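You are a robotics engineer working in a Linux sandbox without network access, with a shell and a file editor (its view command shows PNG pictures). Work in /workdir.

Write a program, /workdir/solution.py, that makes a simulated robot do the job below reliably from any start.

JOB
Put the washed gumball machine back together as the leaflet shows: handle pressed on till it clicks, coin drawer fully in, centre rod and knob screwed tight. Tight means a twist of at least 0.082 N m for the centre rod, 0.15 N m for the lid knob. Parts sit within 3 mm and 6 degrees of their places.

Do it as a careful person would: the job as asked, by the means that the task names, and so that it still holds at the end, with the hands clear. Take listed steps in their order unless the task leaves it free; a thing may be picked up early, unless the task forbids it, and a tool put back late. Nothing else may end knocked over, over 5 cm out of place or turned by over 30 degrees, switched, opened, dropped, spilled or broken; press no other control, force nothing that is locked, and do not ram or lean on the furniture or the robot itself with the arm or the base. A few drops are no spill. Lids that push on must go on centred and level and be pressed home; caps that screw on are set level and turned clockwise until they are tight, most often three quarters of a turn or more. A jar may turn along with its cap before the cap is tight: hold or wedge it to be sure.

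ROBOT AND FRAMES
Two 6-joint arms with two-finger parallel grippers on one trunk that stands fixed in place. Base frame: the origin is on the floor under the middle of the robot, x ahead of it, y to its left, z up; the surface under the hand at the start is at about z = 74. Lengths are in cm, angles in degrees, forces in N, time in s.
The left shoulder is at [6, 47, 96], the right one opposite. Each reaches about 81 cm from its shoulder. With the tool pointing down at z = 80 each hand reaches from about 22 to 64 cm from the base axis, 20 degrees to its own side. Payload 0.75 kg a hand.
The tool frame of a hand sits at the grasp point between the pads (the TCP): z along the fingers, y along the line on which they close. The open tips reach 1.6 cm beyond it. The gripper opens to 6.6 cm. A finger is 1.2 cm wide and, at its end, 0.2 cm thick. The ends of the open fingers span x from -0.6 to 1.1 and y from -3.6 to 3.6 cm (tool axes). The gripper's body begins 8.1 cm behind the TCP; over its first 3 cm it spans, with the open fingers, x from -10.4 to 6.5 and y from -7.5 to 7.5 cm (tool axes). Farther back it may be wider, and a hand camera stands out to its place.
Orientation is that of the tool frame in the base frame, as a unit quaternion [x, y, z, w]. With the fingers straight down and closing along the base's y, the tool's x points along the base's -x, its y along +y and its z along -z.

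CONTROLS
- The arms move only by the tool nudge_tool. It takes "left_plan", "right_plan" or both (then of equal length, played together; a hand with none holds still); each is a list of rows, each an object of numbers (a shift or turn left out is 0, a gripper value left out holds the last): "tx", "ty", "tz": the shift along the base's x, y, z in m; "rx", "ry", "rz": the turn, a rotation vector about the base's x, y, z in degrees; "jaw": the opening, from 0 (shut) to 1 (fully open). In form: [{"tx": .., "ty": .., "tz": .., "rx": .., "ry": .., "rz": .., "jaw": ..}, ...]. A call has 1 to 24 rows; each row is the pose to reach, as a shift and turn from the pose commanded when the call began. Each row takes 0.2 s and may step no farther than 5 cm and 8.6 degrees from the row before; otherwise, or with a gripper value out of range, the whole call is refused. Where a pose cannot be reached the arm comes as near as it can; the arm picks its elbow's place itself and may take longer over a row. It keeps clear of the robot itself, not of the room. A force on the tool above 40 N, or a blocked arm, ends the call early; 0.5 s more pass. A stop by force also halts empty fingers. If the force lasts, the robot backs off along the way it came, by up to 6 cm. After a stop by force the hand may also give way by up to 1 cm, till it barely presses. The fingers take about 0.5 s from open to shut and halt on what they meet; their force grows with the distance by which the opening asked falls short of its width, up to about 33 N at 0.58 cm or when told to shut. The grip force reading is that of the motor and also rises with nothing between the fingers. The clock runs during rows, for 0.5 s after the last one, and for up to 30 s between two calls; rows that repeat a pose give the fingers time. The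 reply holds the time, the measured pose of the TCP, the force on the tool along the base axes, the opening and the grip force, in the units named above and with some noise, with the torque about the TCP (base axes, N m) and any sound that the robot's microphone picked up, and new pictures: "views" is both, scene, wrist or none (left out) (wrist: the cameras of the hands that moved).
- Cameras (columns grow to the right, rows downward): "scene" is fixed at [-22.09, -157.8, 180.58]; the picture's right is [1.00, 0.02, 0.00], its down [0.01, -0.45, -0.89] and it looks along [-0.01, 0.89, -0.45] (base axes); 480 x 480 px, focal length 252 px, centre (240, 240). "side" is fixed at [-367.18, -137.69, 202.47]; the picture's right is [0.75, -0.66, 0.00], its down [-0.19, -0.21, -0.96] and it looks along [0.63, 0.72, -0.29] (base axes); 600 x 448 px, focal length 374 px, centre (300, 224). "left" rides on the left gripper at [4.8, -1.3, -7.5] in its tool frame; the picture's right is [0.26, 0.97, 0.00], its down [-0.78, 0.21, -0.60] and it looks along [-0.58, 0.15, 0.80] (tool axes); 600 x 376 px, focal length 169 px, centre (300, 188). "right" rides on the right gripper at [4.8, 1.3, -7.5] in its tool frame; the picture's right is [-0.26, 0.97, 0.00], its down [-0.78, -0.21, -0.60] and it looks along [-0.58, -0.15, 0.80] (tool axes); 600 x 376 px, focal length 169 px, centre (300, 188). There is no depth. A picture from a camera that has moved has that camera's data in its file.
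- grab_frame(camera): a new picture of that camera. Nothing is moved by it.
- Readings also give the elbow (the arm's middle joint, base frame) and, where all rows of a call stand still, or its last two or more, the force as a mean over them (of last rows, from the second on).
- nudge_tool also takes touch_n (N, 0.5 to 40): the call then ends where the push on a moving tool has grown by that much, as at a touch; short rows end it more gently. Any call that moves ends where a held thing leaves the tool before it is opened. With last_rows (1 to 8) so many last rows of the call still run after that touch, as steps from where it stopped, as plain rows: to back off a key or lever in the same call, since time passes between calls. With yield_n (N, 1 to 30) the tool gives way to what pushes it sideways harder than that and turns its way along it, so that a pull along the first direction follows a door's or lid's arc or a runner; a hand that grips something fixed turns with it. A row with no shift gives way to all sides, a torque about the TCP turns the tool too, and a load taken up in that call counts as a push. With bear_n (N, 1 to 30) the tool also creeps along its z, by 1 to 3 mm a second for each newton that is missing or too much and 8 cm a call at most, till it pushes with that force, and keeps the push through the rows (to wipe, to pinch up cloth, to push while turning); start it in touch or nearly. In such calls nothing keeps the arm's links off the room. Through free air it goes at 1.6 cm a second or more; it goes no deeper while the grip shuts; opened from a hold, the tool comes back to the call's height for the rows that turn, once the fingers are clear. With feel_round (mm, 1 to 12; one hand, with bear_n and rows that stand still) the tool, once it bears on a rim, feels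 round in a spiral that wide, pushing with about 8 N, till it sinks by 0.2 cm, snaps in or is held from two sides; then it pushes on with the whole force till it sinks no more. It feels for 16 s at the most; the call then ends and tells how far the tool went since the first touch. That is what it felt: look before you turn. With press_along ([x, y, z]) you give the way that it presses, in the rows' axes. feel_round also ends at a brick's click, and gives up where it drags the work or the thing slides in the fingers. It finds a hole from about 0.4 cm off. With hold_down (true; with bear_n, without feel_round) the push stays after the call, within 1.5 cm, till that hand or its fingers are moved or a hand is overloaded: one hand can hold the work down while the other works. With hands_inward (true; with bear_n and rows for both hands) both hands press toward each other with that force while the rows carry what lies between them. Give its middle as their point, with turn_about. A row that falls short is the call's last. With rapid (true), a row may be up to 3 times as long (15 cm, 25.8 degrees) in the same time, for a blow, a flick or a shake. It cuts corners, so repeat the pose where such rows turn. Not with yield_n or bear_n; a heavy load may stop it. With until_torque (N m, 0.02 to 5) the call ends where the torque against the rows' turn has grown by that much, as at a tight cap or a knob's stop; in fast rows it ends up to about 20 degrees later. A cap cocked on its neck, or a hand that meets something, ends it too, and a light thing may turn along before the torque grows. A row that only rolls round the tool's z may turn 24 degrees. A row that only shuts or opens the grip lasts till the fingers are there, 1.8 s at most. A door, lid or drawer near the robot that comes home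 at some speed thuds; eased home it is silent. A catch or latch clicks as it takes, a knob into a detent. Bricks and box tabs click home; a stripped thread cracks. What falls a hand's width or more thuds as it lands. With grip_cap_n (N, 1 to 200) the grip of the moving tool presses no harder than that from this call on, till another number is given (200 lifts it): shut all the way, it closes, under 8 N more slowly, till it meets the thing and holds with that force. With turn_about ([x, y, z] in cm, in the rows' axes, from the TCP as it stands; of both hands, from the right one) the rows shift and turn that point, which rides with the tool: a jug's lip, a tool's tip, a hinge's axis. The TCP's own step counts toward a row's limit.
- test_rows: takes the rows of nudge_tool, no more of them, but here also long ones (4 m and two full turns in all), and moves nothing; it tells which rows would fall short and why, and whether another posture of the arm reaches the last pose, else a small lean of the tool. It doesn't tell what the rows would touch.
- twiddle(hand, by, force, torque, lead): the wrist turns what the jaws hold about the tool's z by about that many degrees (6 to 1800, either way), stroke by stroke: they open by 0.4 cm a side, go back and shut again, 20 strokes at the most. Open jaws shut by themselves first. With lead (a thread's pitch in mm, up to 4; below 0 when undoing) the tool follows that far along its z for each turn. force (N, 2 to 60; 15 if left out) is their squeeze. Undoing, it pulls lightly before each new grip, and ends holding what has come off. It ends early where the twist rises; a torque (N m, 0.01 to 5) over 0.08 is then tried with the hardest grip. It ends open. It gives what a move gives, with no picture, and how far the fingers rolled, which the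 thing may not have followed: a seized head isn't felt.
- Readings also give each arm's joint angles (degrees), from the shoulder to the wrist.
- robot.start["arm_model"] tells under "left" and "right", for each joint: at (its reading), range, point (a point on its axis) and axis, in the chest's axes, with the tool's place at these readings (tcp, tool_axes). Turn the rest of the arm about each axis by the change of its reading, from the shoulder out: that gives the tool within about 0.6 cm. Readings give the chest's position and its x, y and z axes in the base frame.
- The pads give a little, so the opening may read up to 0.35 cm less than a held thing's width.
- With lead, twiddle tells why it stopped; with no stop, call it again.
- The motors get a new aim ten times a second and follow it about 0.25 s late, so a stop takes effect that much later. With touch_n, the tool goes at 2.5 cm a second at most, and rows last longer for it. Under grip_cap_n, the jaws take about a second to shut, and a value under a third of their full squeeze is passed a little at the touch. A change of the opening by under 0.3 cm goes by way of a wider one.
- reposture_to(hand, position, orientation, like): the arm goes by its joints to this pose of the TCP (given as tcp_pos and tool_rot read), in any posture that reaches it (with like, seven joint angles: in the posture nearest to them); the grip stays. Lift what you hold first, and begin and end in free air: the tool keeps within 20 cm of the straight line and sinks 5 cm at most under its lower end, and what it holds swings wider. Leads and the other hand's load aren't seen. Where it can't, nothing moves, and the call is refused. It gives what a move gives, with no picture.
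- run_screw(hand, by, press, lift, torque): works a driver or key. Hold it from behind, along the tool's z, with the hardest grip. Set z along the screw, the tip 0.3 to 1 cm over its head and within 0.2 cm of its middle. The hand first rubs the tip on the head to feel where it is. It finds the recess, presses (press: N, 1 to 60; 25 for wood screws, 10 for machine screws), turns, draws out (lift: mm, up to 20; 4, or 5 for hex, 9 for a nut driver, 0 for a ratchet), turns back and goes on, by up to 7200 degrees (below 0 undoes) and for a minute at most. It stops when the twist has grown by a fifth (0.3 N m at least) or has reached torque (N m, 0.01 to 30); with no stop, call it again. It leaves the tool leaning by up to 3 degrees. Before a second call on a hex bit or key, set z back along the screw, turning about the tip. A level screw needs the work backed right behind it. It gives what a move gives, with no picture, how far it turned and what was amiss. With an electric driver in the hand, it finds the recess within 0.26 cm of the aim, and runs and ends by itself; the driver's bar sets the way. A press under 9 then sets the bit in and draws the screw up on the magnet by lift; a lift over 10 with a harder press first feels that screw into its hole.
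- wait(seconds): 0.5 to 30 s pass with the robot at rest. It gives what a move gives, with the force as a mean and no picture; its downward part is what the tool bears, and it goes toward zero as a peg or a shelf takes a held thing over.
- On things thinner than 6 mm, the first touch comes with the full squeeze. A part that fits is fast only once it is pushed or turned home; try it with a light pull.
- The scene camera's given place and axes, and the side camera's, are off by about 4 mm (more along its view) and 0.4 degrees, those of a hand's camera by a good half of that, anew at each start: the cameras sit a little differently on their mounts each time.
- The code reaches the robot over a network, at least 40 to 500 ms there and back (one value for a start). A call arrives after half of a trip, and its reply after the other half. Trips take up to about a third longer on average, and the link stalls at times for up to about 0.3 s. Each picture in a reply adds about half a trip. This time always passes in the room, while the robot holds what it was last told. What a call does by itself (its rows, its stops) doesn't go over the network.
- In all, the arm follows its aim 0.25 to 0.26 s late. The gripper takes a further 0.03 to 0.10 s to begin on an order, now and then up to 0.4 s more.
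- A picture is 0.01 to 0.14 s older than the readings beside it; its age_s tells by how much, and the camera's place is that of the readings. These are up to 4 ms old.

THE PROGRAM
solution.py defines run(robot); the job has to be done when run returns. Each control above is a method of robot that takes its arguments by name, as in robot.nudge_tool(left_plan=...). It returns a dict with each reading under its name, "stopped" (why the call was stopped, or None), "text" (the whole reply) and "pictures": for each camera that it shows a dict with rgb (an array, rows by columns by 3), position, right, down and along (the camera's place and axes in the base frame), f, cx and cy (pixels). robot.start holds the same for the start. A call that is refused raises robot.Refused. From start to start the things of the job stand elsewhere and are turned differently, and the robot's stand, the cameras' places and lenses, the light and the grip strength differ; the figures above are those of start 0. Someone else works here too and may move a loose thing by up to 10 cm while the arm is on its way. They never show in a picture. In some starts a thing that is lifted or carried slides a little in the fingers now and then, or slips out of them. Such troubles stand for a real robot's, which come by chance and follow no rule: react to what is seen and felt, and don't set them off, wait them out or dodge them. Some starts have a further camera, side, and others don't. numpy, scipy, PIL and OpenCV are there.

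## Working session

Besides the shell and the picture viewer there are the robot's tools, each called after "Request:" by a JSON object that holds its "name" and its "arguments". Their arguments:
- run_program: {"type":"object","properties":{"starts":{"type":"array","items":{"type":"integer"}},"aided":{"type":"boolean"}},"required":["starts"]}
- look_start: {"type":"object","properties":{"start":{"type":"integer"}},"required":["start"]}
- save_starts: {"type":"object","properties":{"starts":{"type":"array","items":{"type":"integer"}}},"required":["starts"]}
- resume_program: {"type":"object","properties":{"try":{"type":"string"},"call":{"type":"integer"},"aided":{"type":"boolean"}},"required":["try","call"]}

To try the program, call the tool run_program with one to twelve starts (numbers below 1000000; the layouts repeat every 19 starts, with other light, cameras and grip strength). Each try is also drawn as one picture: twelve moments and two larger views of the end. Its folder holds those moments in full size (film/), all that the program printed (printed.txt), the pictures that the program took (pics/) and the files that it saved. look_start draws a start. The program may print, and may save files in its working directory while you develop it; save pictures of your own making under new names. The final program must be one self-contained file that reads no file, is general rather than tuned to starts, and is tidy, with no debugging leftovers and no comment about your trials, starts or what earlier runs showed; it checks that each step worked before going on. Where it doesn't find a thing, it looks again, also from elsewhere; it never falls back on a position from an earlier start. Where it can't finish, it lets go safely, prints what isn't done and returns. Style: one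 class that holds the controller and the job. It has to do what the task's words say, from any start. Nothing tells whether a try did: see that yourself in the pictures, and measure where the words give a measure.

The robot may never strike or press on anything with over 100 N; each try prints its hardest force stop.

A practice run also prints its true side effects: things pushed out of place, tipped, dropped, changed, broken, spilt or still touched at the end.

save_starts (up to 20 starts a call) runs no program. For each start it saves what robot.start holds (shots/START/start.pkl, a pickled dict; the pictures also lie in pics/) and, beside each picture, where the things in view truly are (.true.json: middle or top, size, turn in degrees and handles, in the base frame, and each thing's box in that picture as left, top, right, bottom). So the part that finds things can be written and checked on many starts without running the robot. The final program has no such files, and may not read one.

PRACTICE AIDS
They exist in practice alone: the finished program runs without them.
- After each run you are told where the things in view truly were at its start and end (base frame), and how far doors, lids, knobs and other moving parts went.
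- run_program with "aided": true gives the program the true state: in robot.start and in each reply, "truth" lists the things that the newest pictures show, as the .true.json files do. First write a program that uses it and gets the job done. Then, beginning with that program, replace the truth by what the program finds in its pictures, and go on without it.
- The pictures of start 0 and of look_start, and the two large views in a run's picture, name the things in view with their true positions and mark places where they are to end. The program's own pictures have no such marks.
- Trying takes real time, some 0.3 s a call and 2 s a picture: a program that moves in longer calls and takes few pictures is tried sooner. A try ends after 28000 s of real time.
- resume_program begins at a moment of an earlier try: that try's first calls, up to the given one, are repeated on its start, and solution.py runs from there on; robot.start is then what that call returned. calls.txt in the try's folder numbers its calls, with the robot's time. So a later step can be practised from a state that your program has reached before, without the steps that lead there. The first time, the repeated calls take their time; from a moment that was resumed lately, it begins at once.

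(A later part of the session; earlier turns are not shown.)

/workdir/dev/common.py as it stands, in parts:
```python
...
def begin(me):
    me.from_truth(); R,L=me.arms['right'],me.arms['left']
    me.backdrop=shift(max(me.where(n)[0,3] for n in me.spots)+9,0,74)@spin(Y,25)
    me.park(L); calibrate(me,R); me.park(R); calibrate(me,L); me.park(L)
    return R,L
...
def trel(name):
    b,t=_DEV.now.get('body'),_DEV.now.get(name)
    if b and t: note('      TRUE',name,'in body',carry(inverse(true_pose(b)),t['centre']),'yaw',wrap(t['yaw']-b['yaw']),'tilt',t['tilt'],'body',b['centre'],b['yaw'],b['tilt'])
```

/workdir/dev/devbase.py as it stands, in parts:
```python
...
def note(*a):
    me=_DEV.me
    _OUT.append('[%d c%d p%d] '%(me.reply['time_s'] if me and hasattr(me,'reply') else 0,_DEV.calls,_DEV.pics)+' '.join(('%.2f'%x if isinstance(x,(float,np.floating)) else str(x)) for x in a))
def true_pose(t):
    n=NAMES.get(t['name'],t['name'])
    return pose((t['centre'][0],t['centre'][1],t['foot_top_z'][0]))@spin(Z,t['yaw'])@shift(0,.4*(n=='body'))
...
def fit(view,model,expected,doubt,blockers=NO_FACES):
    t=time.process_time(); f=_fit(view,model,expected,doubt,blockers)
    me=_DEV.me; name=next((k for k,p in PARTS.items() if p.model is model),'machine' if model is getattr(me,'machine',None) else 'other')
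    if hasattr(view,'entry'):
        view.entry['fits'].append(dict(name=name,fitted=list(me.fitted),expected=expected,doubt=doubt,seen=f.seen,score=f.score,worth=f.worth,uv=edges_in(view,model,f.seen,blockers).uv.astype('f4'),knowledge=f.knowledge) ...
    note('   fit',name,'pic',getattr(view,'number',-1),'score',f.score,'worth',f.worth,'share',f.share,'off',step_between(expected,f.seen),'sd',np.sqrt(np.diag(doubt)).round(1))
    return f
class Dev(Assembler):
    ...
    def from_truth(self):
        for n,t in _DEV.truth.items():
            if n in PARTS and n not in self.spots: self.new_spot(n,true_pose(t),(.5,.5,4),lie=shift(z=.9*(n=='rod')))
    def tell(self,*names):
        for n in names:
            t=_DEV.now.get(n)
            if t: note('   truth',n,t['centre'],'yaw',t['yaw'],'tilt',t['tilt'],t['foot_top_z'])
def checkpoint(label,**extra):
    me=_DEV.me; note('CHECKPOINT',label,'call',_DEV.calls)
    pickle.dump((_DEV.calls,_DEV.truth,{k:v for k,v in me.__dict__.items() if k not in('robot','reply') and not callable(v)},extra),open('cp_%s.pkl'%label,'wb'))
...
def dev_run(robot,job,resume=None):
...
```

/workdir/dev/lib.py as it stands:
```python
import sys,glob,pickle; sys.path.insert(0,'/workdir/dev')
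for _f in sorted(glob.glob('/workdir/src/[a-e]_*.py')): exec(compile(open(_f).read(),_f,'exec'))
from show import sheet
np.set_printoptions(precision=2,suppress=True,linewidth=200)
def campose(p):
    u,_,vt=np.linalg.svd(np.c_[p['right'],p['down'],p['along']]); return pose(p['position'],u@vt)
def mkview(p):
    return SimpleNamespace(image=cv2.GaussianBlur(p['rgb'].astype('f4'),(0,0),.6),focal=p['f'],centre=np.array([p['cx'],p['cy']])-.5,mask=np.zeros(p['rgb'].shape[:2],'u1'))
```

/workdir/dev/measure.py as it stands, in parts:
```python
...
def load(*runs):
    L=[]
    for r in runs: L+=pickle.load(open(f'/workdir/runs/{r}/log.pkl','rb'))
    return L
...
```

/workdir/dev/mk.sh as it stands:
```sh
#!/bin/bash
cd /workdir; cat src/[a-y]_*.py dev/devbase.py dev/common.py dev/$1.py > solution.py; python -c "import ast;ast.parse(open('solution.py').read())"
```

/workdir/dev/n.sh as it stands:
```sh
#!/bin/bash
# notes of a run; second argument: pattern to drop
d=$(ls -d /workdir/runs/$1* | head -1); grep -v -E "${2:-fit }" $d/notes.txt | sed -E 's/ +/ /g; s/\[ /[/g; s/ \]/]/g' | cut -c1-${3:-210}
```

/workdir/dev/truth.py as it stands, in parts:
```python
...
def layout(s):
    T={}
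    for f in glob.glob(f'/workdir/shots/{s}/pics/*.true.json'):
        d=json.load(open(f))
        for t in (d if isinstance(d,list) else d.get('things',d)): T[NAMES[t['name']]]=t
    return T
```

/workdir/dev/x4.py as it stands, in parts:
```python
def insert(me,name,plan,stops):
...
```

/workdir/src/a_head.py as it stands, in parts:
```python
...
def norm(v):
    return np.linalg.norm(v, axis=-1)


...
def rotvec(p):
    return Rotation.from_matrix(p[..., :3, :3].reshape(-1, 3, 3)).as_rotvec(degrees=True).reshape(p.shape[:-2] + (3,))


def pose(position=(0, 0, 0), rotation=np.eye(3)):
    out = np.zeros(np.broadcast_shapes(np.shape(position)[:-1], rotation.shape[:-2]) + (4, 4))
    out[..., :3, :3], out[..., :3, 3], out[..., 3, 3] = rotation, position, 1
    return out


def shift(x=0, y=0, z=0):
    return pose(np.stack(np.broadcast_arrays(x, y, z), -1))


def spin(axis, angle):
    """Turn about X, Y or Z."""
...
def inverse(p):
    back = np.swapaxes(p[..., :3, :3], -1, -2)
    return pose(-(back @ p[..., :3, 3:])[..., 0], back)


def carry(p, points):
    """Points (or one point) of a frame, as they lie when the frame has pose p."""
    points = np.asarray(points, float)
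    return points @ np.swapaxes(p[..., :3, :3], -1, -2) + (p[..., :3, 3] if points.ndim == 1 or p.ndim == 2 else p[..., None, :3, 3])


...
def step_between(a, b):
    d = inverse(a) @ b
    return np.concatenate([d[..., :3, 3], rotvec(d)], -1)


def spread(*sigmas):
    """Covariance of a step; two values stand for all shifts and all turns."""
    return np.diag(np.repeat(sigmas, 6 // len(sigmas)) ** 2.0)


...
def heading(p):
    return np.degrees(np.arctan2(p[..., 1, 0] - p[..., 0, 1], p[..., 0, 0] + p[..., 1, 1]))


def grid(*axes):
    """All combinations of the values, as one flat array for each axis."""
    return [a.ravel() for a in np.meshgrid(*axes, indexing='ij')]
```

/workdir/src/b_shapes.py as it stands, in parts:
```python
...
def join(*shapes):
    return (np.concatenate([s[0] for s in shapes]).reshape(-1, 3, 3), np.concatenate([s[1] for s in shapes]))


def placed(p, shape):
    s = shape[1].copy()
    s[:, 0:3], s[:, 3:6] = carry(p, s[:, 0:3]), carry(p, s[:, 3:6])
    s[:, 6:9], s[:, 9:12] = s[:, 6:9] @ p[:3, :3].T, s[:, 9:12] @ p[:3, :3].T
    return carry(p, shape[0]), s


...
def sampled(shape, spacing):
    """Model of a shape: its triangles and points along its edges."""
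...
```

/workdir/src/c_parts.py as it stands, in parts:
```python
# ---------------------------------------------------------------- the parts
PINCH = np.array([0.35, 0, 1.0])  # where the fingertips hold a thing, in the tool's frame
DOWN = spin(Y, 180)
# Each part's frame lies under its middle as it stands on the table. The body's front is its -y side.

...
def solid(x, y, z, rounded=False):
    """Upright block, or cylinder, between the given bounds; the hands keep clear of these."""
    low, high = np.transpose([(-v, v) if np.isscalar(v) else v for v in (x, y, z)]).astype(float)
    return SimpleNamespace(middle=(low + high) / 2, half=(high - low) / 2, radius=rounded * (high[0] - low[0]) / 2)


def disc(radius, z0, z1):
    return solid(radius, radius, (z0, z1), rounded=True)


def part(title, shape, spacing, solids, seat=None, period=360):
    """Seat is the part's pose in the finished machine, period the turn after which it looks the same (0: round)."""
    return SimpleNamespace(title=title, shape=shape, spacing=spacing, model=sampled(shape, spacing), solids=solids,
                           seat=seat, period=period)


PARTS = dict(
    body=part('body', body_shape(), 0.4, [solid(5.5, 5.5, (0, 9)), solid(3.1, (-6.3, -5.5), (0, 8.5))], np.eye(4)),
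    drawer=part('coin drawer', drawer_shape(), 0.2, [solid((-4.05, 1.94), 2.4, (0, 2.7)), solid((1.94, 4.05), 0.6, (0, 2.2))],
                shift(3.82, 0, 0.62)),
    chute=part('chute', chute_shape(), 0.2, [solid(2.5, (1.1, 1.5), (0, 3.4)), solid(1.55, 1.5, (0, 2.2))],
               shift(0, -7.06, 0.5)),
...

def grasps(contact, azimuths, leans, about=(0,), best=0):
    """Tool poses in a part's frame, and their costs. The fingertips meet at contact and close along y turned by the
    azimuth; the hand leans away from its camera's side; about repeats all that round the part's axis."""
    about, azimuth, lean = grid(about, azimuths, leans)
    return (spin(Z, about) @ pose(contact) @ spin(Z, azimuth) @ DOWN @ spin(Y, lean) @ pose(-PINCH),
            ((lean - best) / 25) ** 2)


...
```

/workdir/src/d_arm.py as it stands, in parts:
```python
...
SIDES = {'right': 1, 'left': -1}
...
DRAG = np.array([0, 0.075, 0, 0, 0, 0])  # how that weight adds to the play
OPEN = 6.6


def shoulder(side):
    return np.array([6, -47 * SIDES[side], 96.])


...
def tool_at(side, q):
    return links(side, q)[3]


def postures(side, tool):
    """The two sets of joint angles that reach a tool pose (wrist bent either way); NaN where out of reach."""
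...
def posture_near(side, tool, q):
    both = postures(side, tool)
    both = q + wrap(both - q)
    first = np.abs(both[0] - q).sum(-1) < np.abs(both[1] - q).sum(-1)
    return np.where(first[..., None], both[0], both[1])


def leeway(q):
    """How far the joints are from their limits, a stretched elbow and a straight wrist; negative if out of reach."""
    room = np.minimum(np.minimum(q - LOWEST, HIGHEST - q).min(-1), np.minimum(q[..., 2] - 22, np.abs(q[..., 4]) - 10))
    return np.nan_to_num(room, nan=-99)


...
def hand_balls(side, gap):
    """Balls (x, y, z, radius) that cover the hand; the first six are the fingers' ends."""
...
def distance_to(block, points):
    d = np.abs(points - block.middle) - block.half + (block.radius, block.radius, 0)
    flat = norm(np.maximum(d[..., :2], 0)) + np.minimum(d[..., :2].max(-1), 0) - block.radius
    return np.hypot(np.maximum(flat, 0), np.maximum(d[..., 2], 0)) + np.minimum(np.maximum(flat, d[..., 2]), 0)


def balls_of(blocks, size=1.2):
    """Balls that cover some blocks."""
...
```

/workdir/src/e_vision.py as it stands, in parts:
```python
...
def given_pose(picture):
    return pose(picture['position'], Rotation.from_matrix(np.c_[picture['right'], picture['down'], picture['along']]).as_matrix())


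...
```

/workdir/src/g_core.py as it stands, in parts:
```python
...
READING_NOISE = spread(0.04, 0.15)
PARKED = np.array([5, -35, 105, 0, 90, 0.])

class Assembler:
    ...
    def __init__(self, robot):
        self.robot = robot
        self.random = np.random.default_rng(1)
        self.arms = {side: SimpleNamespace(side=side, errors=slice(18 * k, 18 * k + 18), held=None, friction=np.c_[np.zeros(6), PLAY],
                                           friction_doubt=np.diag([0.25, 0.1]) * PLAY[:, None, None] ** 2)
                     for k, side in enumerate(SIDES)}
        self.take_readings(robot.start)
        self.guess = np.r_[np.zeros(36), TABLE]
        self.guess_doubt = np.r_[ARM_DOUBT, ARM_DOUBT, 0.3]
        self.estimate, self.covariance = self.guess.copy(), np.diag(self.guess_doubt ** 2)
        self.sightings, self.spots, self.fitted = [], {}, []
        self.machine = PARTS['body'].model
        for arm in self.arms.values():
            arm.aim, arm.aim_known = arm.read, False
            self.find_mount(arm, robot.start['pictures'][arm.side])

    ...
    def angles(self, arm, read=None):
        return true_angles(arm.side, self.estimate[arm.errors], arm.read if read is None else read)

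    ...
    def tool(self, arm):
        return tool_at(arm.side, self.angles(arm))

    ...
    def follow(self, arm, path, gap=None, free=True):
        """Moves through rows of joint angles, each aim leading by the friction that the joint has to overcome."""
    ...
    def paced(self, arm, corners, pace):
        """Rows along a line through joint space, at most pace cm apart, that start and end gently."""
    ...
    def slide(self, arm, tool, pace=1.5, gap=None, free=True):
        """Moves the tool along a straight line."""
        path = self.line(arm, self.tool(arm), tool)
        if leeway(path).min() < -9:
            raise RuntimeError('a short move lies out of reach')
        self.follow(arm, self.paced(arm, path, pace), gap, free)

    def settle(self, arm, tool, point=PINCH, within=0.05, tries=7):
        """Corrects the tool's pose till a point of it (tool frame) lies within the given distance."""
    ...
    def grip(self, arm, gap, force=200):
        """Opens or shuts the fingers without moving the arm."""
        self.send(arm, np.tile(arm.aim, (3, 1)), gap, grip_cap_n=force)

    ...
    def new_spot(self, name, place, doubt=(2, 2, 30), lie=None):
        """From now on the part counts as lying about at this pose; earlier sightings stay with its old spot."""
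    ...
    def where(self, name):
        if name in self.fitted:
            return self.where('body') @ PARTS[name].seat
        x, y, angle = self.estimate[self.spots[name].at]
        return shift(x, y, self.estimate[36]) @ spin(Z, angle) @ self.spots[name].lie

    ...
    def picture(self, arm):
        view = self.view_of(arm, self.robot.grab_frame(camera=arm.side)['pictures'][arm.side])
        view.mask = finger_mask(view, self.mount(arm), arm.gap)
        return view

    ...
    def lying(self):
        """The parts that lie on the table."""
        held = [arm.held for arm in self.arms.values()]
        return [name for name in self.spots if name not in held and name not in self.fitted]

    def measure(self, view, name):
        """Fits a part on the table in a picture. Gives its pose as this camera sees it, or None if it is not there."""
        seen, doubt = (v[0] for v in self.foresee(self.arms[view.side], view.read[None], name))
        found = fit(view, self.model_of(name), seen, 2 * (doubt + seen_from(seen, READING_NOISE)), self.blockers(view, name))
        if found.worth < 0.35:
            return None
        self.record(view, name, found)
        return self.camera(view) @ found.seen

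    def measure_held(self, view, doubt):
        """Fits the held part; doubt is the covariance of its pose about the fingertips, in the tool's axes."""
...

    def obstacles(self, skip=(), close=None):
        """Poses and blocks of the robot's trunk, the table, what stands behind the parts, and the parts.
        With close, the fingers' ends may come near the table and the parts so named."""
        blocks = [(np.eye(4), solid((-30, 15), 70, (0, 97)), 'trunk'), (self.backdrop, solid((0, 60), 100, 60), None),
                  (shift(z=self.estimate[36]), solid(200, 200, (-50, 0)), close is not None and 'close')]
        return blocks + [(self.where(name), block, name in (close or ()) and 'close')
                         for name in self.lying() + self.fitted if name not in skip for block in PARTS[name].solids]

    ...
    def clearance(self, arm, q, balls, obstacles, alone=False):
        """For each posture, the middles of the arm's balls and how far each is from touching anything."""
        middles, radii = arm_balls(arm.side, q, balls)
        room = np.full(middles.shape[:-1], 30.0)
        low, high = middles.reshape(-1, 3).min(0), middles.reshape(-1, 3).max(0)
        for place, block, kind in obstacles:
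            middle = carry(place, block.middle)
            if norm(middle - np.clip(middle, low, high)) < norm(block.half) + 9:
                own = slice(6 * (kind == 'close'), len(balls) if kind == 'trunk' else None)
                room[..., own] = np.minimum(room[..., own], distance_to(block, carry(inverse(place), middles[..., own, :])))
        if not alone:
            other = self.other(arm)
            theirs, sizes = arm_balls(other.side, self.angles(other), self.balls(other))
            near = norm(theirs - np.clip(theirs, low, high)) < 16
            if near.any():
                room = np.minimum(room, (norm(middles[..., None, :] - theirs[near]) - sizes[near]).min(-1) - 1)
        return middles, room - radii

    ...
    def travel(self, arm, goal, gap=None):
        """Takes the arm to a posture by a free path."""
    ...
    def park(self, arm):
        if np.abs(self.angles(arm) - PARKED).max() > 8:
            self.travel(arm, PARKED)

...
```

```bash
cd /workdir && python - <<'E'
p='src/c_parts.py'; s=open(p).read()
s=s[:s.index("\n\ndef grasps(")]
s=s.replace("PINCH = np.array([0.35, 0, 1.0])  # where the fingertips hold a thing, in the tool's frame\nDOWN = spin(Y, 180)\n","")
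open(p,'w').write(s)
p='src/d_arm.py'; s=open(p).read()
s=s.replace("OPEN = 6.6\n","OPEN = 6.6\nPINCH = np.array([0.35, 0, 1.0])  # where the fingertips hold a thing, in the tool's frame\n")
open(p,'w').write(s)
p='src/g_core.py'; s=open(p).read()
s=s.replace('''[(np.eye(4), solid((-30, 15), 70, (0, 97)), 'trunk'), (self.backdrop, solid((0, 60), 100, 60), None),
                  (shift(z=self.estimate[36]), solid(200, 200, (-50, 0)), close is not None and 'close')]''',
'''[(shift(z=self.estimate[36]), solid(200, 200, (-50, 0)), close is not None and 'close'),
                  (np.eye(4), solid((-30, 19), 67, (0, 84)), None), (self.backdrop, solid((0, 60), 100, 60), None)]
        blocks += [(pose(shoulder(side)), disc(8, -15, 6), 'base') for side in SIDES]''')
s=s.replace("len(balls) if kind == 'trunk' else None","-3 if kind == 'base' else None").replace("-3 if kind == 'base'","len(balls) if kind == 'base'")
s=s.replace("Poses and blocks of the robot's trunk, the table, what stands","Poses and blocks of the table, the robot's stand, what stands")
s=s.replace("if found.worth < 0.35:","if found.worth < 0.42:")
open(p,'w').write(s)
E
cat > src/f_holds.py <<'E'


# ---------------------------------------------------------------- how the parts are held and put in

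ROUND = np.arange(0, 360, 20)
LEANS = np.array([-40, -25, -10, 0, 10, 20, 30, 40, 47, 54])


def grasps(contact, width, azimuths, leans=LEANS, about=(0,), best=5, spare=1.8, final=True):
    """Grasps in a part's frame. The fingertips meet at contact and close along y turned by the azimuth; the hand
    leans away from its camera's side; about repeats all that round the part's axis. Only final grasps can fit the part."""
    about, azimuth, lean = grid(about, azimuths, leans)
    found = np.recarray(len(lean), [('tool', float, (4, 4)), ('cost', float), ('width', float), ('opening', float), ('final', bool)])
    found.tool = spin(Z, about) @ pose(contact) @ spin(Z, azimuth) @ spin(Y, 180 + lean) @ pose(-PINCH)
    found.cost, found.width, found.opening, found.final = ((lean - best) / 25) ** 2, width, width + spare, final
    return found


GRASPS = {name: np.concatenate(families).view(np.recarray) for name, families in dict(
    body=[grasps((0, 5.15, 7.2), 0.7, [0, 180], about=[0, 90, 180, 270], spare=2.3)],
    drawer=[grasps((3.2, 0, 1.45), 1.12, [0], [25, 30, 35, 40, 45], best=38),
            grasps((0.5, 0, 1.4), 3.96, [0, 180], final=False),
            grasps((-3.9, 0, 1.6), 0.3, [90, 270], LEANS[1:-2], final=False)],
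    chute=[grasps((0, -0.5, 1.5), 3.1, [270], [20, 25, 30, 35, 40, 45], best=32),
           grasps((0, -0.2, 1.5), 3.1, [270], LEANS[3:], final=False), grasps((0, -0.2, 1.5), 3.1, [90], LEANS[:4], final=False),
           grasps((0, 1.31, 1.9), 5, [90, 270], spare=1.6, final=False), grasps((0, 1.31, 3), 0.38, [0, 180], final=False)],
    plate=[grasps((0, 1.66, 1.25), 3, [90], [30, 35, 40, 45], best=42),
           grasps((0, 1.66, 1.25), 3, [90, 270], final=False), grasps((0, 1.66, 1.3), 1.33, [0, 180], spare=1.3, final=False)],
    handle=[grasps((0, 0, 1.75), 3.8, [90], [25, 30, 35, 40, 45], about=[0, 180], best=36),
            grasps((0, 0, 1.75), 3.8, [90, 270], final=False), grasps((0, 0, 1.85), 1.08, [0, 180], final=False)],
    wheel=[grasps((0, 0, 1.75), 2.78, ROUND)],
    baffle=[grasps((0, 0, 1.1), 2.26, ROUND)],
    rod=[grasps((0, 0, 10), 1.21, np.arange(30, 390, 60))],
    ring=[grasps((0, 5.25, 1.2), 0.5, [0, 180], about=ROUND)],
    globe=[grasps((0, 3.95, 9.3), 0.3, [0, 180], about=ROUND, spare=2.2)],
    lid=[grasps((0, 0, 1.95), 2.64, ROUND)],
    knob=[grasps((0, 0, 0.9), 2.56, ROUND)]).items()}

# From its seat, the way out for each part (body's frame) and how far it goes that way till it is free.
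WAYS = dict(drawer=(X, 5.75), chute=(Z, 8), plate=(Z, 4.6), handle=(-Y, 0.9), wheel=(Z, 2.8), baffle=(Z, 0.8),
            rod=(Z, 2.1), ring=(Z, 13.3), globe=(Z, 12.4), lid=(Z, 3), knob=(Z, 0.6))


def seats(name):
    """The part's seat in each of the turns that come to the same."""
    return PARTS[name].seat @ spin(Z, np.arange(0, 360, PARTS[name].period or 20))
E
cat > src/h_planning.py <<'E'

    # ------------------------------------------------------------ choosing grasps and places

    def stances(self, arm, name, places, choice, way=4 * Z, close=(), body=None, careful=True):
        """For each place of a part and each grasp: the postures at it, backed off from it and shifted by way, and their cost."""
        tools = places[:, None] @ choice.tool
        q = postures(arm.side, np.stack([tools, tools @ shift(z=-4), pose(np.reshape(way, (-1, 1, 3))) @ tools], 2))
        room = np.where(np.nan_to_num(np.abs(q - q[..., :1, :]).max((-1, -2)), nan=99) < 60, leeway(q).min(-1), -99)
        cost = 4 * np.exp(-np.maximum(room, 0) / 9) + 3 * (q[..., 0, 4] < 0) + 0.0001 * q[..., 0, 3] ** 2
        cost = np.where(room > 1.5, cost, np.inf)
        q, cost = np.where((cost[0] <= cost[1])[..., None, None], q[0], q[1]), cost.min(0)
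        obstacles = self.obstacles([name], close, body) if careful else self.obstacles(PARTS, ())[1:]
        for opening in np.unique(choice.opening):
            good = np.isfinite(cost) & (choice.opening == opening)
            if good.any():
                free = self.clearance(arm, q[good], hand_balls(arm.side, opening), obstacles, alone=True)[1].min((1, 2))
                cost[good] += np.where(free > 0.2, 3 * np.exp(-np.maximum(free, 0) / 0.7), np.inf)
        return q, cost

    def fittings(self, arm, name, body):
        """For each final grasp of a part: the best turn of its seat, the posture before it, and the cost."""
        choice, (way, depth), turns = GRASPS[name][GRASPS[name].final], WAYS[name], seats(name)
        q, cost = self.stances(arm, name, body @ turns, choice, body[:3, :3] @ way * (depth + 2), ['body'] + self.fitted, body)
        cost[self.room_for(name, body @ pose(np.outer([0, depth / 2, depth + 2], way)) @ turns[0], ['body'] + self.fitted).min() < 0.4] = np.inf
        best, each = cost.argmin(0), np.arange(len(choice))
        return turns[best], q[best, each, 2], cost[best, each] + choice.cost

    def plan_fitting(self, name, body, places=None):
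        """For each place of a part, the cheapest way to take it from there into the machine in one grasp."""
        places, choice = self.where(name)[None] if places is None else places, GRASPS[name][GRASPS[name].final]
        plans = [SimpleNamespace(cost=np.inf)] * len(places)
        for arm in self.arms.values():
            turns, there, cost = self.fittings(arm, name, body)
            good = np.flatnonzero(np.isfinite(cost))
            q, total = self.stances(arm, name, places, choice[good]) if len(good) else ((), ())
            for n, row in enumerate(total):
                k = (row + cost[good]).argmin()
                if row[k] + cost[good[k]] < plans[n].cost:
                    plans[n] = SimpleNamespace(arm=arm, grasp=choice[good[k]], before=q[n, k, 1], seat=turns[good[k]],
                                               there=there[good[k]], cost=row[k] + cost[good[k]])
        return plans

    def room_for(self, name, places, skip=()):
        """How far a part would be from other things at each of these places."""
        balls = balls_of(PARTS[name].solids)
        points = carry(places, balls[:, :3])
        return np.min([(distance_to(block, carry(inverse(place), points)) - balls[:, 3]).min(-1)
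                       for place, block, _ in self.obstacles([name, *skip])[1:]], 0)

    def on_table(self, places):
        return np.array([cv2.pointPolygonTest(self.work_area, (x, y), False) >= 0 for x, y in places[:, :2, 3].tolist()])

    def plan_move(self, name, body, avoid=()):
        """The best way to put a part down elsewhere, from where it can go into the machine; avoid lists poses of the body."""
        count, lie = 700, self.spots[name].lie
        low, high = self.work_area.reshape(-1, 2).min(0), self.work_area.reshape(-1, 2).max(0)
        x, y = self.random.uniform(low, high, (count, 2)).T
        places = shift(x, y, self.estimate[36]) @ spin(Z, self.random.uniform(0, 360, count)) @ lie
        room = self.room_for(name, places)
        for other in avoid:
            room = np.minimum(room, norm((places - other)[:, :2, 3]) - SWEEP - PARTS[name].reach)
        far = np.min([norm(places[:, :2, 3] - shoulder(side)[:2]) for side in SIDES], 0)
        keep = np.flatnonzero((room > 1.5) & (far < 62) & self.on_table(places))[:9000 // len(GRASPS[name])]
        places, plans = places[keep], []
        later = np.minimum([plan.cost for plan in self.plan_fitting(name, body, places)], 14 + 0.1 * np.abs(places[:, 1, 3]))
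        later += 3 * np.exp(-room[keep] / 2) + 0.02 * norm((places - self.where(name))[:, :3, 3])
        for arm in self.arms.values():
            q, cost = (v[0] for v in self.stances(arm, name, self.where(name)[None], GRASPS[name]))
            cost += GRASPS[name].cost
            good = np.argsort(cost)[:min(np.isfinite(cost).sum(), 24)]
            if len(good) and len(places):
                there, total = self.stances(arm, name, places, GRASPS[name][good])
                total += cost[good] + later[:, None]
                n, k = np.unravel_index(total.argmin(), total.shape)
                plans.append(SimpleNamespace(arm=arm, grasp=GRASPS[name][good[k]], before=q[good[k], 1], target=places[n],
                                             there=there[n, k, 2], cost=total[n, k]))
        return min(plans, key=lambda plan: plan.cost, default=SimpleNamespace(cost=np.inf))

    def ease_of_fitting(self, name, bodies):
        """Rough cost of fitting a part for each pose of the body, with a price for having to put it down on the way."""
        choice, (way, depth), costs = GRASPS[name][GRASPS[name].final], WAYS[name], []
        for arm in self.arms.values():
            taking = np.minimum(self.stances(arm, name, self.where(name)[None], choice)[1], 5)
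            fitting = self.stances(arm, name, bodies @ PARTS[name].seat, choice, bodies[:, :3, :3] @ way * (depth + 2), careful=False)[1]
            costs.append((taking + fitting + choice.cost).min(1))
        return np.minimum(np.min(costs, 0), 30)

    def in_the_way(self, bodies):
        """For each loose part, whether the body with what is fitted to it would touch it at these poses."""
        balls = np.concatenate([np.c_[carry(PARTS[name].seat, b[:, :3]), b[:, 3]] for name in ['body'] + self.fitted
                                for b in [balls_of(PARTS[name].solids)]])
        balls = balls[balls[:, 2] < 4]
        points = carry(bodies, balls[:, :3])
        return {name: np.min([(distance_to(block, carry(inverse(self.where(name)), points)) - balls[:, 3]).min(-1)
                              for block in PARTS[name].solids], 0) < (2.5 if name == 'globe' else 1.3)
                for name in self.lying() if name != 'body'}

    def plan_station(self, names):
        """Where the body should stand for fitting these parts: its poses on the way there, and the parts in that way."""
        now, sides = self.where('body'), [name for name in names if name in SIDE_PARTS]
        x, y, angle = grid(np.arange(31, 58, 2.5), np.arange(-21, 22, 3.5), np.arange(-180, 180, 15) if sides else [0, -20, 20])
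        steps = np.r_[np.zeros((1, 3)), np.c_[x - now[0, 3], y - now[1, 3], angle]]
        bodies = shift(*steps[:, :2].T) @ now @ spin(Z, steps[:, 2])
        near, far = np.sort([norm(bodies[:, :2, 3] - shoulder(side)[:2]) for side in SIDES], 0)
        cost = (np.maximum(near - 51, 0) ** 2 / 6 + np.maximum(far - 59, 0) ** 2 / 20) * (0.25 if sides else 1)
        cost += 0.04 * norm(steps[:, :2]) + 0.006 * np.abs(steps[:, 2]) + 2 * steps.any(1) + 99 * (steps.any(1) & ~self.on_table(bodies))
        for name in SIDE_PARTS:
            if name not in self.fitted:
                cost += self.ease_of_fitting(name, bodies) * (1 if name in names else 0.15)
        blocked = self.in_the_way(bodies)
        rough = cost + sum((20 if name in ('rest', 'rod') else 2.5) * hit for name, hit in blocked.items()) * steps.any(1)
        best = SimpleNamespace(cost=np.inf)
        for k in np.argsort(rough)[:120]:
            if rough[k] >= best.cost:
                break
            part = np.linspace(0, 1, 2 + int(norm(steps[k, :2]) / 1.5 + abs(steps[k, 2]) / 10))
            for turned in (part, np.clip(2 * part - 1, 0, 1), np.clip(2 * part, 0, 1)):
                way = shift(*np.outer(steps[k, :2], part)) @ now @ spin(Z, turned * steps[k, 2])
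                hits = [name for name, hit in self.in_the_way(way).items() if hit[1:].sum() > hit[0] * min(3, len(way) - 1)] if k else []
                total = cost[k] + sum(20 if name in ('rest', 'rod') else 2.5 for name in hits)
                if total < best.cost:
                    self.ignored = hits
                    total += sum(12 * (min(self.fittings(arm, name, bodies[k])[2].min() for arm in self.arms.values()) > 8) for name in sides)
                    self.ignored = []
                if total < best.cost:
                    best = SimpleNamespace(cost=total, way=way if k else way[:1], hits=hits)
        return best

    def plan_drag(self, way):
        """The grasp on the body's wall that takes it farthest along its way."""
        plans = []
        choice = GRASPS['body']
        choice = choice[choice.tool[:, 1, 3] > -3] if 'chute' in self.fitted else choice
        for arm in self.arms.values():
            q, cost = self.stances(arm, 'body', way, choice, way=Z, close=self.fitted, careful=False)
            cost[0] = self.stances(arm, 'body', way[:1], choice, way=Z, close=self.fitted)[1][0]
            smooth = np.abs(np.diff(q[:, :, 0], axis=0, prepend=q[:1, :, 0])).max(-1) < 40
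            good = np.cumprod(np.isfinite(cost) & smooth, 0).astype(bool)
            total = np.where(good, cost, 0).max(0) + choice.cost + 30 * (1 - good.mean(0)) + 99 * ~good[1]
            k = total.argmin()
            plans.append(SimpleNamespace(arm=arm, grasp=choice[k], before=q[0, k, 1], way=way[good[:, k]], cost=total[k]))
        return min(plans, key=lambda plan: plan.cost)
E
cat > src/i_handling.py <<'E'

    # ------------------------------------------------------------ picking up and putting down

    def sight(self, arm, name, doubt=None):
        """Takes a picture and gives the part's pose; doubt tells how far it may have been pushed since the last look."""
        if doubt:
            self.new_spot(name, self.where(name), doubt)
        view = self.picture(arm)
        if arm.held and not self.measure_held(view, spread(0.1, 0.03, 0.1, 0.7, 2, 0.7)):
            raise RuntimeError('the %s is not in the hand as it was' % PARTS[arm.held].title)
        place = self.measure(view, name)
        if place is None:
            raise RuntimeError('the %s is not where it was' % PARTS[name].title)
        return place

    def take(self, name, plan):
        """Shuts the fingers on a part."""
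        arm, grasp = plan.arm, plan.grasp
        self.park(self.other(arm))
        self.travel(arm, plan.before, grasp.opening)
        for back in (1.8, 0):
            place = self.sight(arm, name)
            self.slide(arm, place @ grasp.tool @ shift(z=-back))
        self.settle(arm, place @ grasp.tool, within=0.08, tries=5)
        self.grip(arm, 0)
        if not -0.45 < arm.gap - grasp.width < 0.35:
            raise RuntimeError('the %s was missed' % PARTS[name].title)
        arm.held, arm.hold, arm.grasp = name, inverse(self.tool(arm)) @ place, grasp

    def pick(self, name, plan):
        arm = plan.arm
        self.take(name, plan)
        self.slide(arm, shift(z=3) @ self.tool(arm), pace=1, free=False)
        if not self.measure_held(self.picture(arm), spread(0.15, 0.1, 0.15, 2, 4, 2)):
            raise RuntimeError('the %s is not in the hand' % PARTS[name].title)

    def let_go(self, arm, spare=None, back=4):
        self.grip(arm, arm.grasp.opening if spare is None else arm.gap + spare)
        arm.held = None
        self.slide(arm, self.tool(arm) @ shift(z=-back), free=False)

    def move(self, name, plan):
        """Puts a part down elsewhere on the table."""
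        if not np.isfinite(plan.cost):
            raise RuntimeError('the %s is out of reach' % PARTS[name].title)
        arm = plan.arm
        self.pick(name, plan)
        self.travel(arm, posture_near(arm.side, shift(z=3) @ plan.target @ inverse(arm.hold), plan.there))
        self.measure_held(self.picture(arm), spread(0.1, 0.03, 0.1, 0.7, 2, 0.7))
        self.slide(arm, shift(z=0.5) @ plan.target @ inverse(arm.hold), pace=1)
        self.slide(arm, shift(z=-0.2) @ plan.target @ inverse(arm.hold), pace=0.3, free=False)
        self.new_spot(name, self.tool(arm) @ arm.hold, (0.4, 0.4, 4))
        self.let_go(arm)
        self.sight(arm, name)

    def drag(self, plan):
        """Draws the body over the table by its wall; it is too heavy to lift."""
        arm = plan.arm
        self.take('body', plan)
        for leg in np.array_split(plan.way[1:], -(-len(plan.way[1:]) // 5)):
            hold, path = arm.hold, [self.angles(arm)]
            for place in leg:
                path.append(posture_near(arm.side, place @ inverse(hold), path[-1]))
            self.follow(arm, self.paced(arm, np.array(path), 1), free=False)
            if not self.measure_held(self.picture(arm), spread(0.3, 0.3, 0.1, 1.5, 1.5, 6)):
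                break
        now = self.tool(arm) @ arm.hold
        if norm((leg[-1] - now)[:2, 3]) > 0.7:
            self.slide(arm, shift(*1.6 * (leg[-1] - now)[:2, 3]) @ self.tool(arm), pace=1, free=False)
        self.follow(arm, self.angles(arm)[None], free=False)
        self.new_spot('body', self.tool(arm) @ arm.hold, (0.6, 0.6, 6))
        self.let_go(arm)
        self.sight(arm, 'body')

    def bring_body(self, names):
        """Clears the way and drags the body to where these parts are easy to fit."""
        for _ in range(5):
            station = self.plan_station(names)
            if len(station.way) < 2:
                return
            for name in station.hits:
                self.move(name, self.plan_move(name, station.way[-1], station.way))
            plan = self.plan_drag(station.way)
            if len(plan.way) < 2:
                raise RuntimeError('the body is out of reach')
            self.drag(plan)
            if len(plan.way) == len(station.way):
                return

    def fetch(self, name):
        """Picks a part up so that it can be fitted, putting it down in a better place first if need be."""
        for limit in (7, 10, 14, np.inf):
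            plan = self.plan_fitting(name, self.where('body'))[0]
            if plan.cost < limit:
                break
            detour = self.plan_move(name, self.where('body'))
            if plan.cost < detour.cost + 2:
                break
            self.move(name, detour)
        if not np.isfinite(plan.cost):
            raise RuntimeError('no grasp takes the %s into the machine' % PARTS[name].title)
        self.pick(name, plan)
        return plan
E
python - <<'E'
p='/workdir/src/g_core.py'; s=open(p).read()
s=s.replace("def obstacles(self, skip=(), close=None):","def obstacles(self, skip=(), close=None, body=None):")
s=s.replace('''        return blocks + [(self.where(name), block, name in (close or ()) and 'close')
                         for name in self.lying() + self.fitted if name not in skip for block in PARTS[name].solids]''',
'''        machine = ['body'] + self.fitted if body is not None else []
        return blocks + [(body @ PARTS[name].seat if name in machine else self.where(name), block, name in (close or ()) and 'close')
                         for name in self.lying() + self.fitted if name not in (*skip, *self.ignored) for block in PARTS[name].solids]''')
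s=s.replace('''With close, the fingers' ends may come near the table and the parts so named."""''','''With close, the fingers' ends may come near the table and the parts so named; body puts the machine elsewhere."""''')
s=s.replace("self.sightings, self.spots, self.fitted = [], {}, []","self.sightings, self.spots, self.fitted, self.ignored = [], {}, [], []")
s=s.replace('''        if name in self.fitted:
            return self.where('body') @ PARTS[name].seat
''','''        if name in self.fitted:
            return self.where('body') @ PARTS[name].seat
''')
s=s.replace("PARKED = np","SIDE_PARTS = ('drawer', 'chute', 'plate', 'handle')\nSWEEP = 9  # how far the machine reaches from its axis\nPARKED = np")
open(p,'w').write(s)
p='/workdir/src/c_parts.py'; s=open(p).read()
s=s.replace("seat=seat, period=period)","seat=seat, period=period, reach=norm(shape[1][:, :2]).max())")
open(p,'w').write(s)
p='/workdir/dev/common.py'; s=open(p).read()
s=s.replace("    me.park(L); calibrate","    area(me); me.park(L); calibrate")
s+='''def area(me):
    me.ignored=[]; me.work_area=cv2.convexHull(np.array([me.where(n)[:2,3] for n in me.spots]+[(35,-15),(35,15)],np.float32))
'''
open(p,'w').write(s)
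E
cat > dev/plantest.py <<'E'
# planning only, on the true layouts
import sys,time,pickle
src=''.join(open(f).read() for f in sorted(__import__('glob').glob('/workdir/src/[a-y]_*.py')))+open('/workdir/dev/devbase.py').read()+open('/workdir/dev/common.py').read()
exec(compile(src,'all','exec')); sys.path.insert(0,'/workdir/dev'); from truth import layout
class P(Assembler):
    def find_mount(s,arm,p): arm.given_tool=inverse(given_pose(p))@tool_at(arm.side,arm.read); arm.mount=inverse(arm.given_tool)
    def move(s,name,plan):
        if not np.isfinite(plan.cost): raise RuntimeError('no move '+name)
        out.append('mv:%s(%s %.0f)'%(name,plan.arm.side[0],plan.cost)); s.new_spot(name,plan.target)
    def drag(s,plan): e=plan.way[-1]; out.append('DRAG(%s %.0f,%.0f,%.0f c%.0f)'%(plan.arm.side[0],e[0,3],e[1,3],heading(e),plan.cost)); s.new_spot('body',e)
    def pick(s,name,plan): out.append('%s:%s%.1f'%(name,plan.arm.side[0],plan.cost))
for n in eval(sys.argv[1]):
    t=time.time(); out=[]; me=P(SimpleNamespace(start=pickle.load(open(f'/workdir/shots/{n}/start.pkl','rb'))))
    T=layout(n)
    for k,v in T.items():
        if k in PARTS: me.new_spot(k,true_pose(v),lie=shift(z=.9*(k=='rod')))
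    if 'rest' not in T: me.new_spot('rest',true_pose(T['rod']),lie=np.eye(4))
    me.backdrop=shift(max(me.where(n)[0,3] for n in me.spots)+9,0,74)@spin(Y,25); area(me); b=me.where('body'); out.append('(%.0f,%.0f,%.0f)'%(b[0,3],b[1,3],heading(b)))
    for names in (['drawer'],['chute','plate','handle'],['wheel','baffle','rod','ring','globe','lid','knob']):
        try: me.bring_body(names)
        except RuntimeError as e: out.append('!!'+str(e))
        for k in names:
            if k not in me.spots: continue
            try: me.fetch(k)
            except RuntimeError as e: out.append('!!'+str(e))
            me.fitted.append(k)
    print(n,' '.join(out),'%.0fs'%(time.time()-t),flush=True)
E
export OMP_NUM_THREADS=1; (python dev/plantest.py '[0,1,2]' & python dev/plantest.py '[3,7,8]'; wait) 2>&1 | tail -20
```

```text
0 (44,-4,-8) DRAG(r 41,4,-68 c0) mv:drawer(r 3) drawer:r1.7 DRAG(r 36,-4,22 c0) !!no move chute mv:plate(r 3) plate:r1.6 mv:handle(r 6) handle:r2.3 wheel:l0.8 baffle:r0.8 rod:r0.2 ring:l2.2 globe:l2.4 lid:l0.8 20s
3 (58,-3,112) mv:chute(l 2) DRAG(r 54,-0,-159 c25) DRAG(l 44,7,-99 c2) mv:drawer(r 3) drawer:r1.9 DRAG(l 44,7,-99 c0) chute:l1.4 mv:plate(l 3) plate:l1.4 mv:handle(r 3) handle:l2.7 DRAG(l 34,-4,-99 c0) wheel:l0.6 baffle:r0.3 rod:r0.1 ring:l2.2 globe:l2.3 lid:l0.6 knob:r0.2 29s
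1 (41,5,-139) DRAG(l 44,7,-94 c0) drawer:r2.1 DRAG(l 34,-4,26 c1) mv:chute(l 20) mv:chute(l 5) chute:r3.4 plate:r2.4 handle:r2.4 wheel:l0.6 baffle:r0.4 rod:r2.8 ring:l2.2 globe:l2.4 lid:l0.7 knob:r0.2 16s
7 (64,-10,76) mv:chute(r 4) mv:plate(r 5) DRAG(r 45,-5,-14 c9) DRAG(r 44,-7,-89 c0) drawer:r1.1 chute:r1.2 plate:r1.5 handle:r3.4 DRAG(r 36,-7,-89 c0) wheel:l1.3 baffle:r1.9 rod:r0.9 ring:l2.3 globe:l2.6 lid:l1.4 knob:r0.6 17s
2 (52,-8,176) DRAG(r 46,-10,-109 c0) mv:drawer(r 3) drawer:r1.7 mv:knob(r 2) DRAG(r 36,-4,161 c0) chute:l1.7 mv:plate(r 17) mv:plate(r 17) mv:plate(r 17) mv:plate(r 17) !!no grasp takes the coin plate into the machine handle:l3.5 wheel:l0.8 baffle:r1.2 rod:r0.2 ring:l2.5 globe:l2.4 lid:l0.9 knob:r0.2 17s
8 (53,-11,-97) DRAG(r 48,-14,-97 c0) mv:drawer(r 4) drawer:r1.2 chute:r2.3 mv:plate(r 2) plate:r1.2 handle:r1.3 DRAG(r 36,-7,-97 c0) wheel:l1.5 baffle:r0.4 !!no move rod ring:l2.2 globe:l7.2 lid:l1.6 knob:r0.2 18s
```

```bash
cd /workdir && export OMP_NUM_THREADS=1; python dev/plantest.py '[5]' & python dev/plantest.py '[9]'; wait; cd /workdir; cat >> dev/common.py <<'E'
def insert(me,name,plan,stops,lead=None):
    arm=plan.arm; way,depth=WAYS[name]; seat=plan.seat
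    goal=lambda body,d: body@pose(way*d)@seat@inverse(arm.hold)
    me.travel(arm,posture_near(arm.side,goal(me.where('body'),depth+2),plan.there))
    body=me.sight(arm,'body'); me.slide(arm,goal(body,depth+.4),pace=1)
    for k in range(2):
        body=me.sight(arm,'body'); me.settle(arm,goal(body,depth+.4),point=carry(arm.hold,lead or (0,0,0)))
    checkpoint('hover_'+name,plan=plan)
    push(me,name,plan,stops,body)
def push(me,name,plan,stops,body):
    arm=plan.arm; way,depth=WAYS[name]; seat=plan.seat; h0=arm.hold
    goal=lambda body,d: body@pose(way*d)@seat@inverse(arm.hold)
    for d in stops:
        me.slide(arm,goal(body,d),pace=.4,free=False); f=me.reply[arm.side+'_contact_force']; 
        body=me.sight(arm,'body',(.2,.2,1.5)); p=inverse(body)@me.tool(arm)@arm.hold
        note('  at',d,'rel',p[:3,3]-seat[:3,3],rotvec(p@inverse(seat)).round(1),'F',(np.array(f)@body[:3,:3]).round(0),'hold',step_between(h0,arm.hold).round(1)); trel(name)
def done(me,name):
    me.fitted.append(name); me.machine=sampled(join(PARTS['body'].shape,*[placed(PARTS[n].seat,PARTS[n].shape) for n in me.fitted]),.4); checkpoint(name)
def got(me,name):
    plan=me.fetch(name); note(name,plan.arm.side,plan.cost,'gap',plan.arm.gap,'hold',step_between(inverse(plan.grasp.tool),plan.arm.hold)); return plan
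E
cat > dev/x4.py <<'E'
def job(me):
    R,L=begin(me); me.from_truth(); area(me)
    me.bring_body(['drawer']); me.tell('body')
    plan=got(me,'drawer'); insert(me,'drawer',plan,[5.2,4,2.5,1,.3,0,-.4],(-4,0,1))
    me.let_go(plan.arm); me.picture(plan.arm); trel('drawer'); done(me,'drawer')
    me.bring_body(['chute','plate','handle']); me.tell('body')
    plan=got(me,'chute'); insert(me,'chute',plan,[7.5,6,4,2,.5,-.2],(0,1.3,0))
    me.let_go(plan.arm); me.picture(plan.arm); trel('chute'); done(me,'chute')
def run(robot): dev_run(robot,job)
E
dev/mk.sh x4
```

```text
5 (46,-15,-55) DRAG(r 44,-10,-85 c0) drawer:r1.2 mv:chute(l 17) mv:chute(l 16) mv:chute(r 3) chute:r1.3 mv:plate(r 2) plate:r1.2 handle:r1.8 DRAG(r 36,-7,-85 c0) wheel:l1.6 baffle:r1.6 rod:r2.1 ring:l2.1 globe:l2.8 lid:l1.5 knob:r0.2 17s
9 (52,-14,20) DRAG(r 44,-10,-85 c0) mv:drawer(r 4) drawer:r2.7 chute:r2.8 plate:r1.2 mv:handle(r 3) handle:r1.7 DRAG(r 34,-4,-85 c0) wheel:l0.7 baffle:r0.4 rod:r0.1 ring:l2.3 globe:l3.5 lid:l0.6 knob:r0.2 18s
```

Request:
{"name": "run_program", "arguments": {"starts": [5], "aided": true}}

```text
start 5: the program ran to its end; ended at 168 s after 72 calls; force stops 0; side effects: gum drawer is still touched; picture: runs/016_start5/film.png
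truly, at the start (base frame, cm): gumball machine body middle [45.8, -15.0, 78.5], turned -55.0 degrees; coin drawer middle [40.5, -33.9, 75.3], turned -99.0 degrees; gumball chute middle [60.3, 17.6, 75.7], turned 134.0 degrees; coin plate middle [33.2, -20.6, 74.8], turned 99.0 degrees; dispensing wheel middle [42.2, 6.5, 75.0], turned -4.0 degrees; baffle plate middle [69.2, -45.0, 74.7], turned 177.0 degrees; globe ring middle [51.3, 34.2, 74.8], turned 179.0 degrees; gumball globe middle [57.5, 5.9, 79.0], turned 173.0 degrees; globe lid middle [36.5, 20.6, 75.1], turned -120.0 degrees; turning handle middle [39.0, -43.3, 75.2], turned -104.0 degrees; centre rod middle [66.4, -22.1, 81.9], turned -74.0 degrees; lid knob middle [52.5, -48.3, 74.9], turned 160.0 degrees
truly, at the end (base frame, cm): gumball machine body middle [43.6, -8.7, 78.5], turned -76.0 degrees; coin drawer middle [45.8, -17.5, 76.1], turned -87.0 degrees; gumball chute middle [60.3, 17.6, 75.7], turned 134.0 degrees; coin plate middle [33.2, -20.6, 74.8], turned 99.0 degrees; dispensing wheel middle [42.2, 6.5, 75.0], turned -4.0 degrees; baffle plate middle [69.2, -45.0, 74.7], turned 177.0 degrees; globe ring middle [51.3, 34.2, 74.8], turned 179.0 degrees; gumball globe middle [57.5, 5.9, 79.0], turned 173.0 degrees; globe lid middle [36.5, 20.6, 75.1], turned -120.0 degrees; turning handle middle [39.0, -43.3, 75.2], turned -104.0 degrees; centre rod middle [66.4, -22.1, 81.9], turned -74.0 degrees; lid knob middle [52.5, -48.3, 74.9], turned 160.0 degrees; rod rest middle [66.4, -22.1, 75.5], turned -74.0 degrees; folded teal t-shirt middle [42.1, 54.0, 77.1], turned -89.0 degrees; folded teal t-shirt middle [42.0, 53.2, 75.0], turned -91.0 degrees
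EXC RuntimeError('the body is not where it was')
```

```bash
cd /workdir && dev/n.sh 016 | cut -d' ' -f2-;  grep fit runs/016*/notes.txt | awk '{printf "%s%s:%s ", substr($5,1,2),$7,$9}'
```

```text
c42 p13] truth body [43.6, -10.6, 78.5] yaw -88.00 tilt 0 [74.0, 83.0]
c51 p16] drawer right 1.25 gap 1.10 hold [-0.08 -0.19 0.04 -0.94 -0.14 0.77]
c66 p19] CHECKPOINT hover_drawer call 66
c68 p20] at 5.20 rel [5.7 0.17 -0.01] [0.5 -0.3 0.1] F [5. 3. -0.] hold [0. 0. -0. 0.3 0.1 -0.2]
c68 p20] TRUE drawer in body [9.53 0.27 2.1] yaw 0.00 tilt 1 body [43.6, -10.6, 78.5] -88.00 0
c70 p21] at 4 rel [5.5 -0.12 -0.13] [-0.1 -0.6 -5.2] F [8. -6. -1.] hold [0. 0. -0.1 0.3 -0.2 -0.4]
c70 p21] TRUE drawer in body [9.39 0.18 2.] yaw -5.00 tilt 1 body [43.7, -10.1, 78.5] -85.00 0
c72 p22] EXC sight:1343 < push:1541 < insert:1535 < job:1550 < dev_run:1500 RuntimeError('the body is not where it was')
c72 p22] real 139.54 cpu 31.93
ot-1:0.87 ot-1:0.88 bo0:0.81 bo1:0.79 bo2:0.78 bo3:0.74 bo4:0.75 bo5:0.71 bo6:0.76 bo7:0.79 bo8:0.77 bo9:0.73 bo10:0.76 bo11:0.74 bo12:0.78 dr13:0.71 dr14:0.70 dr15:0.81 dr16:0.76 bo16:0.70 dr17:0.68 bo17:0.70 dr18:0.71 bo18:0.76 dr19:0.71 bo19:0.81 dr20:0.73 bo20:0.77 dr21:0.74 bo21:0.37 
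```

```bash
cd /workdir && python dev/pics.py '016*' 17 19 20 21 cols=2 zoom=drawer gamma=.5 w=640 h=440 dots=0
```

```text
(no output)
```

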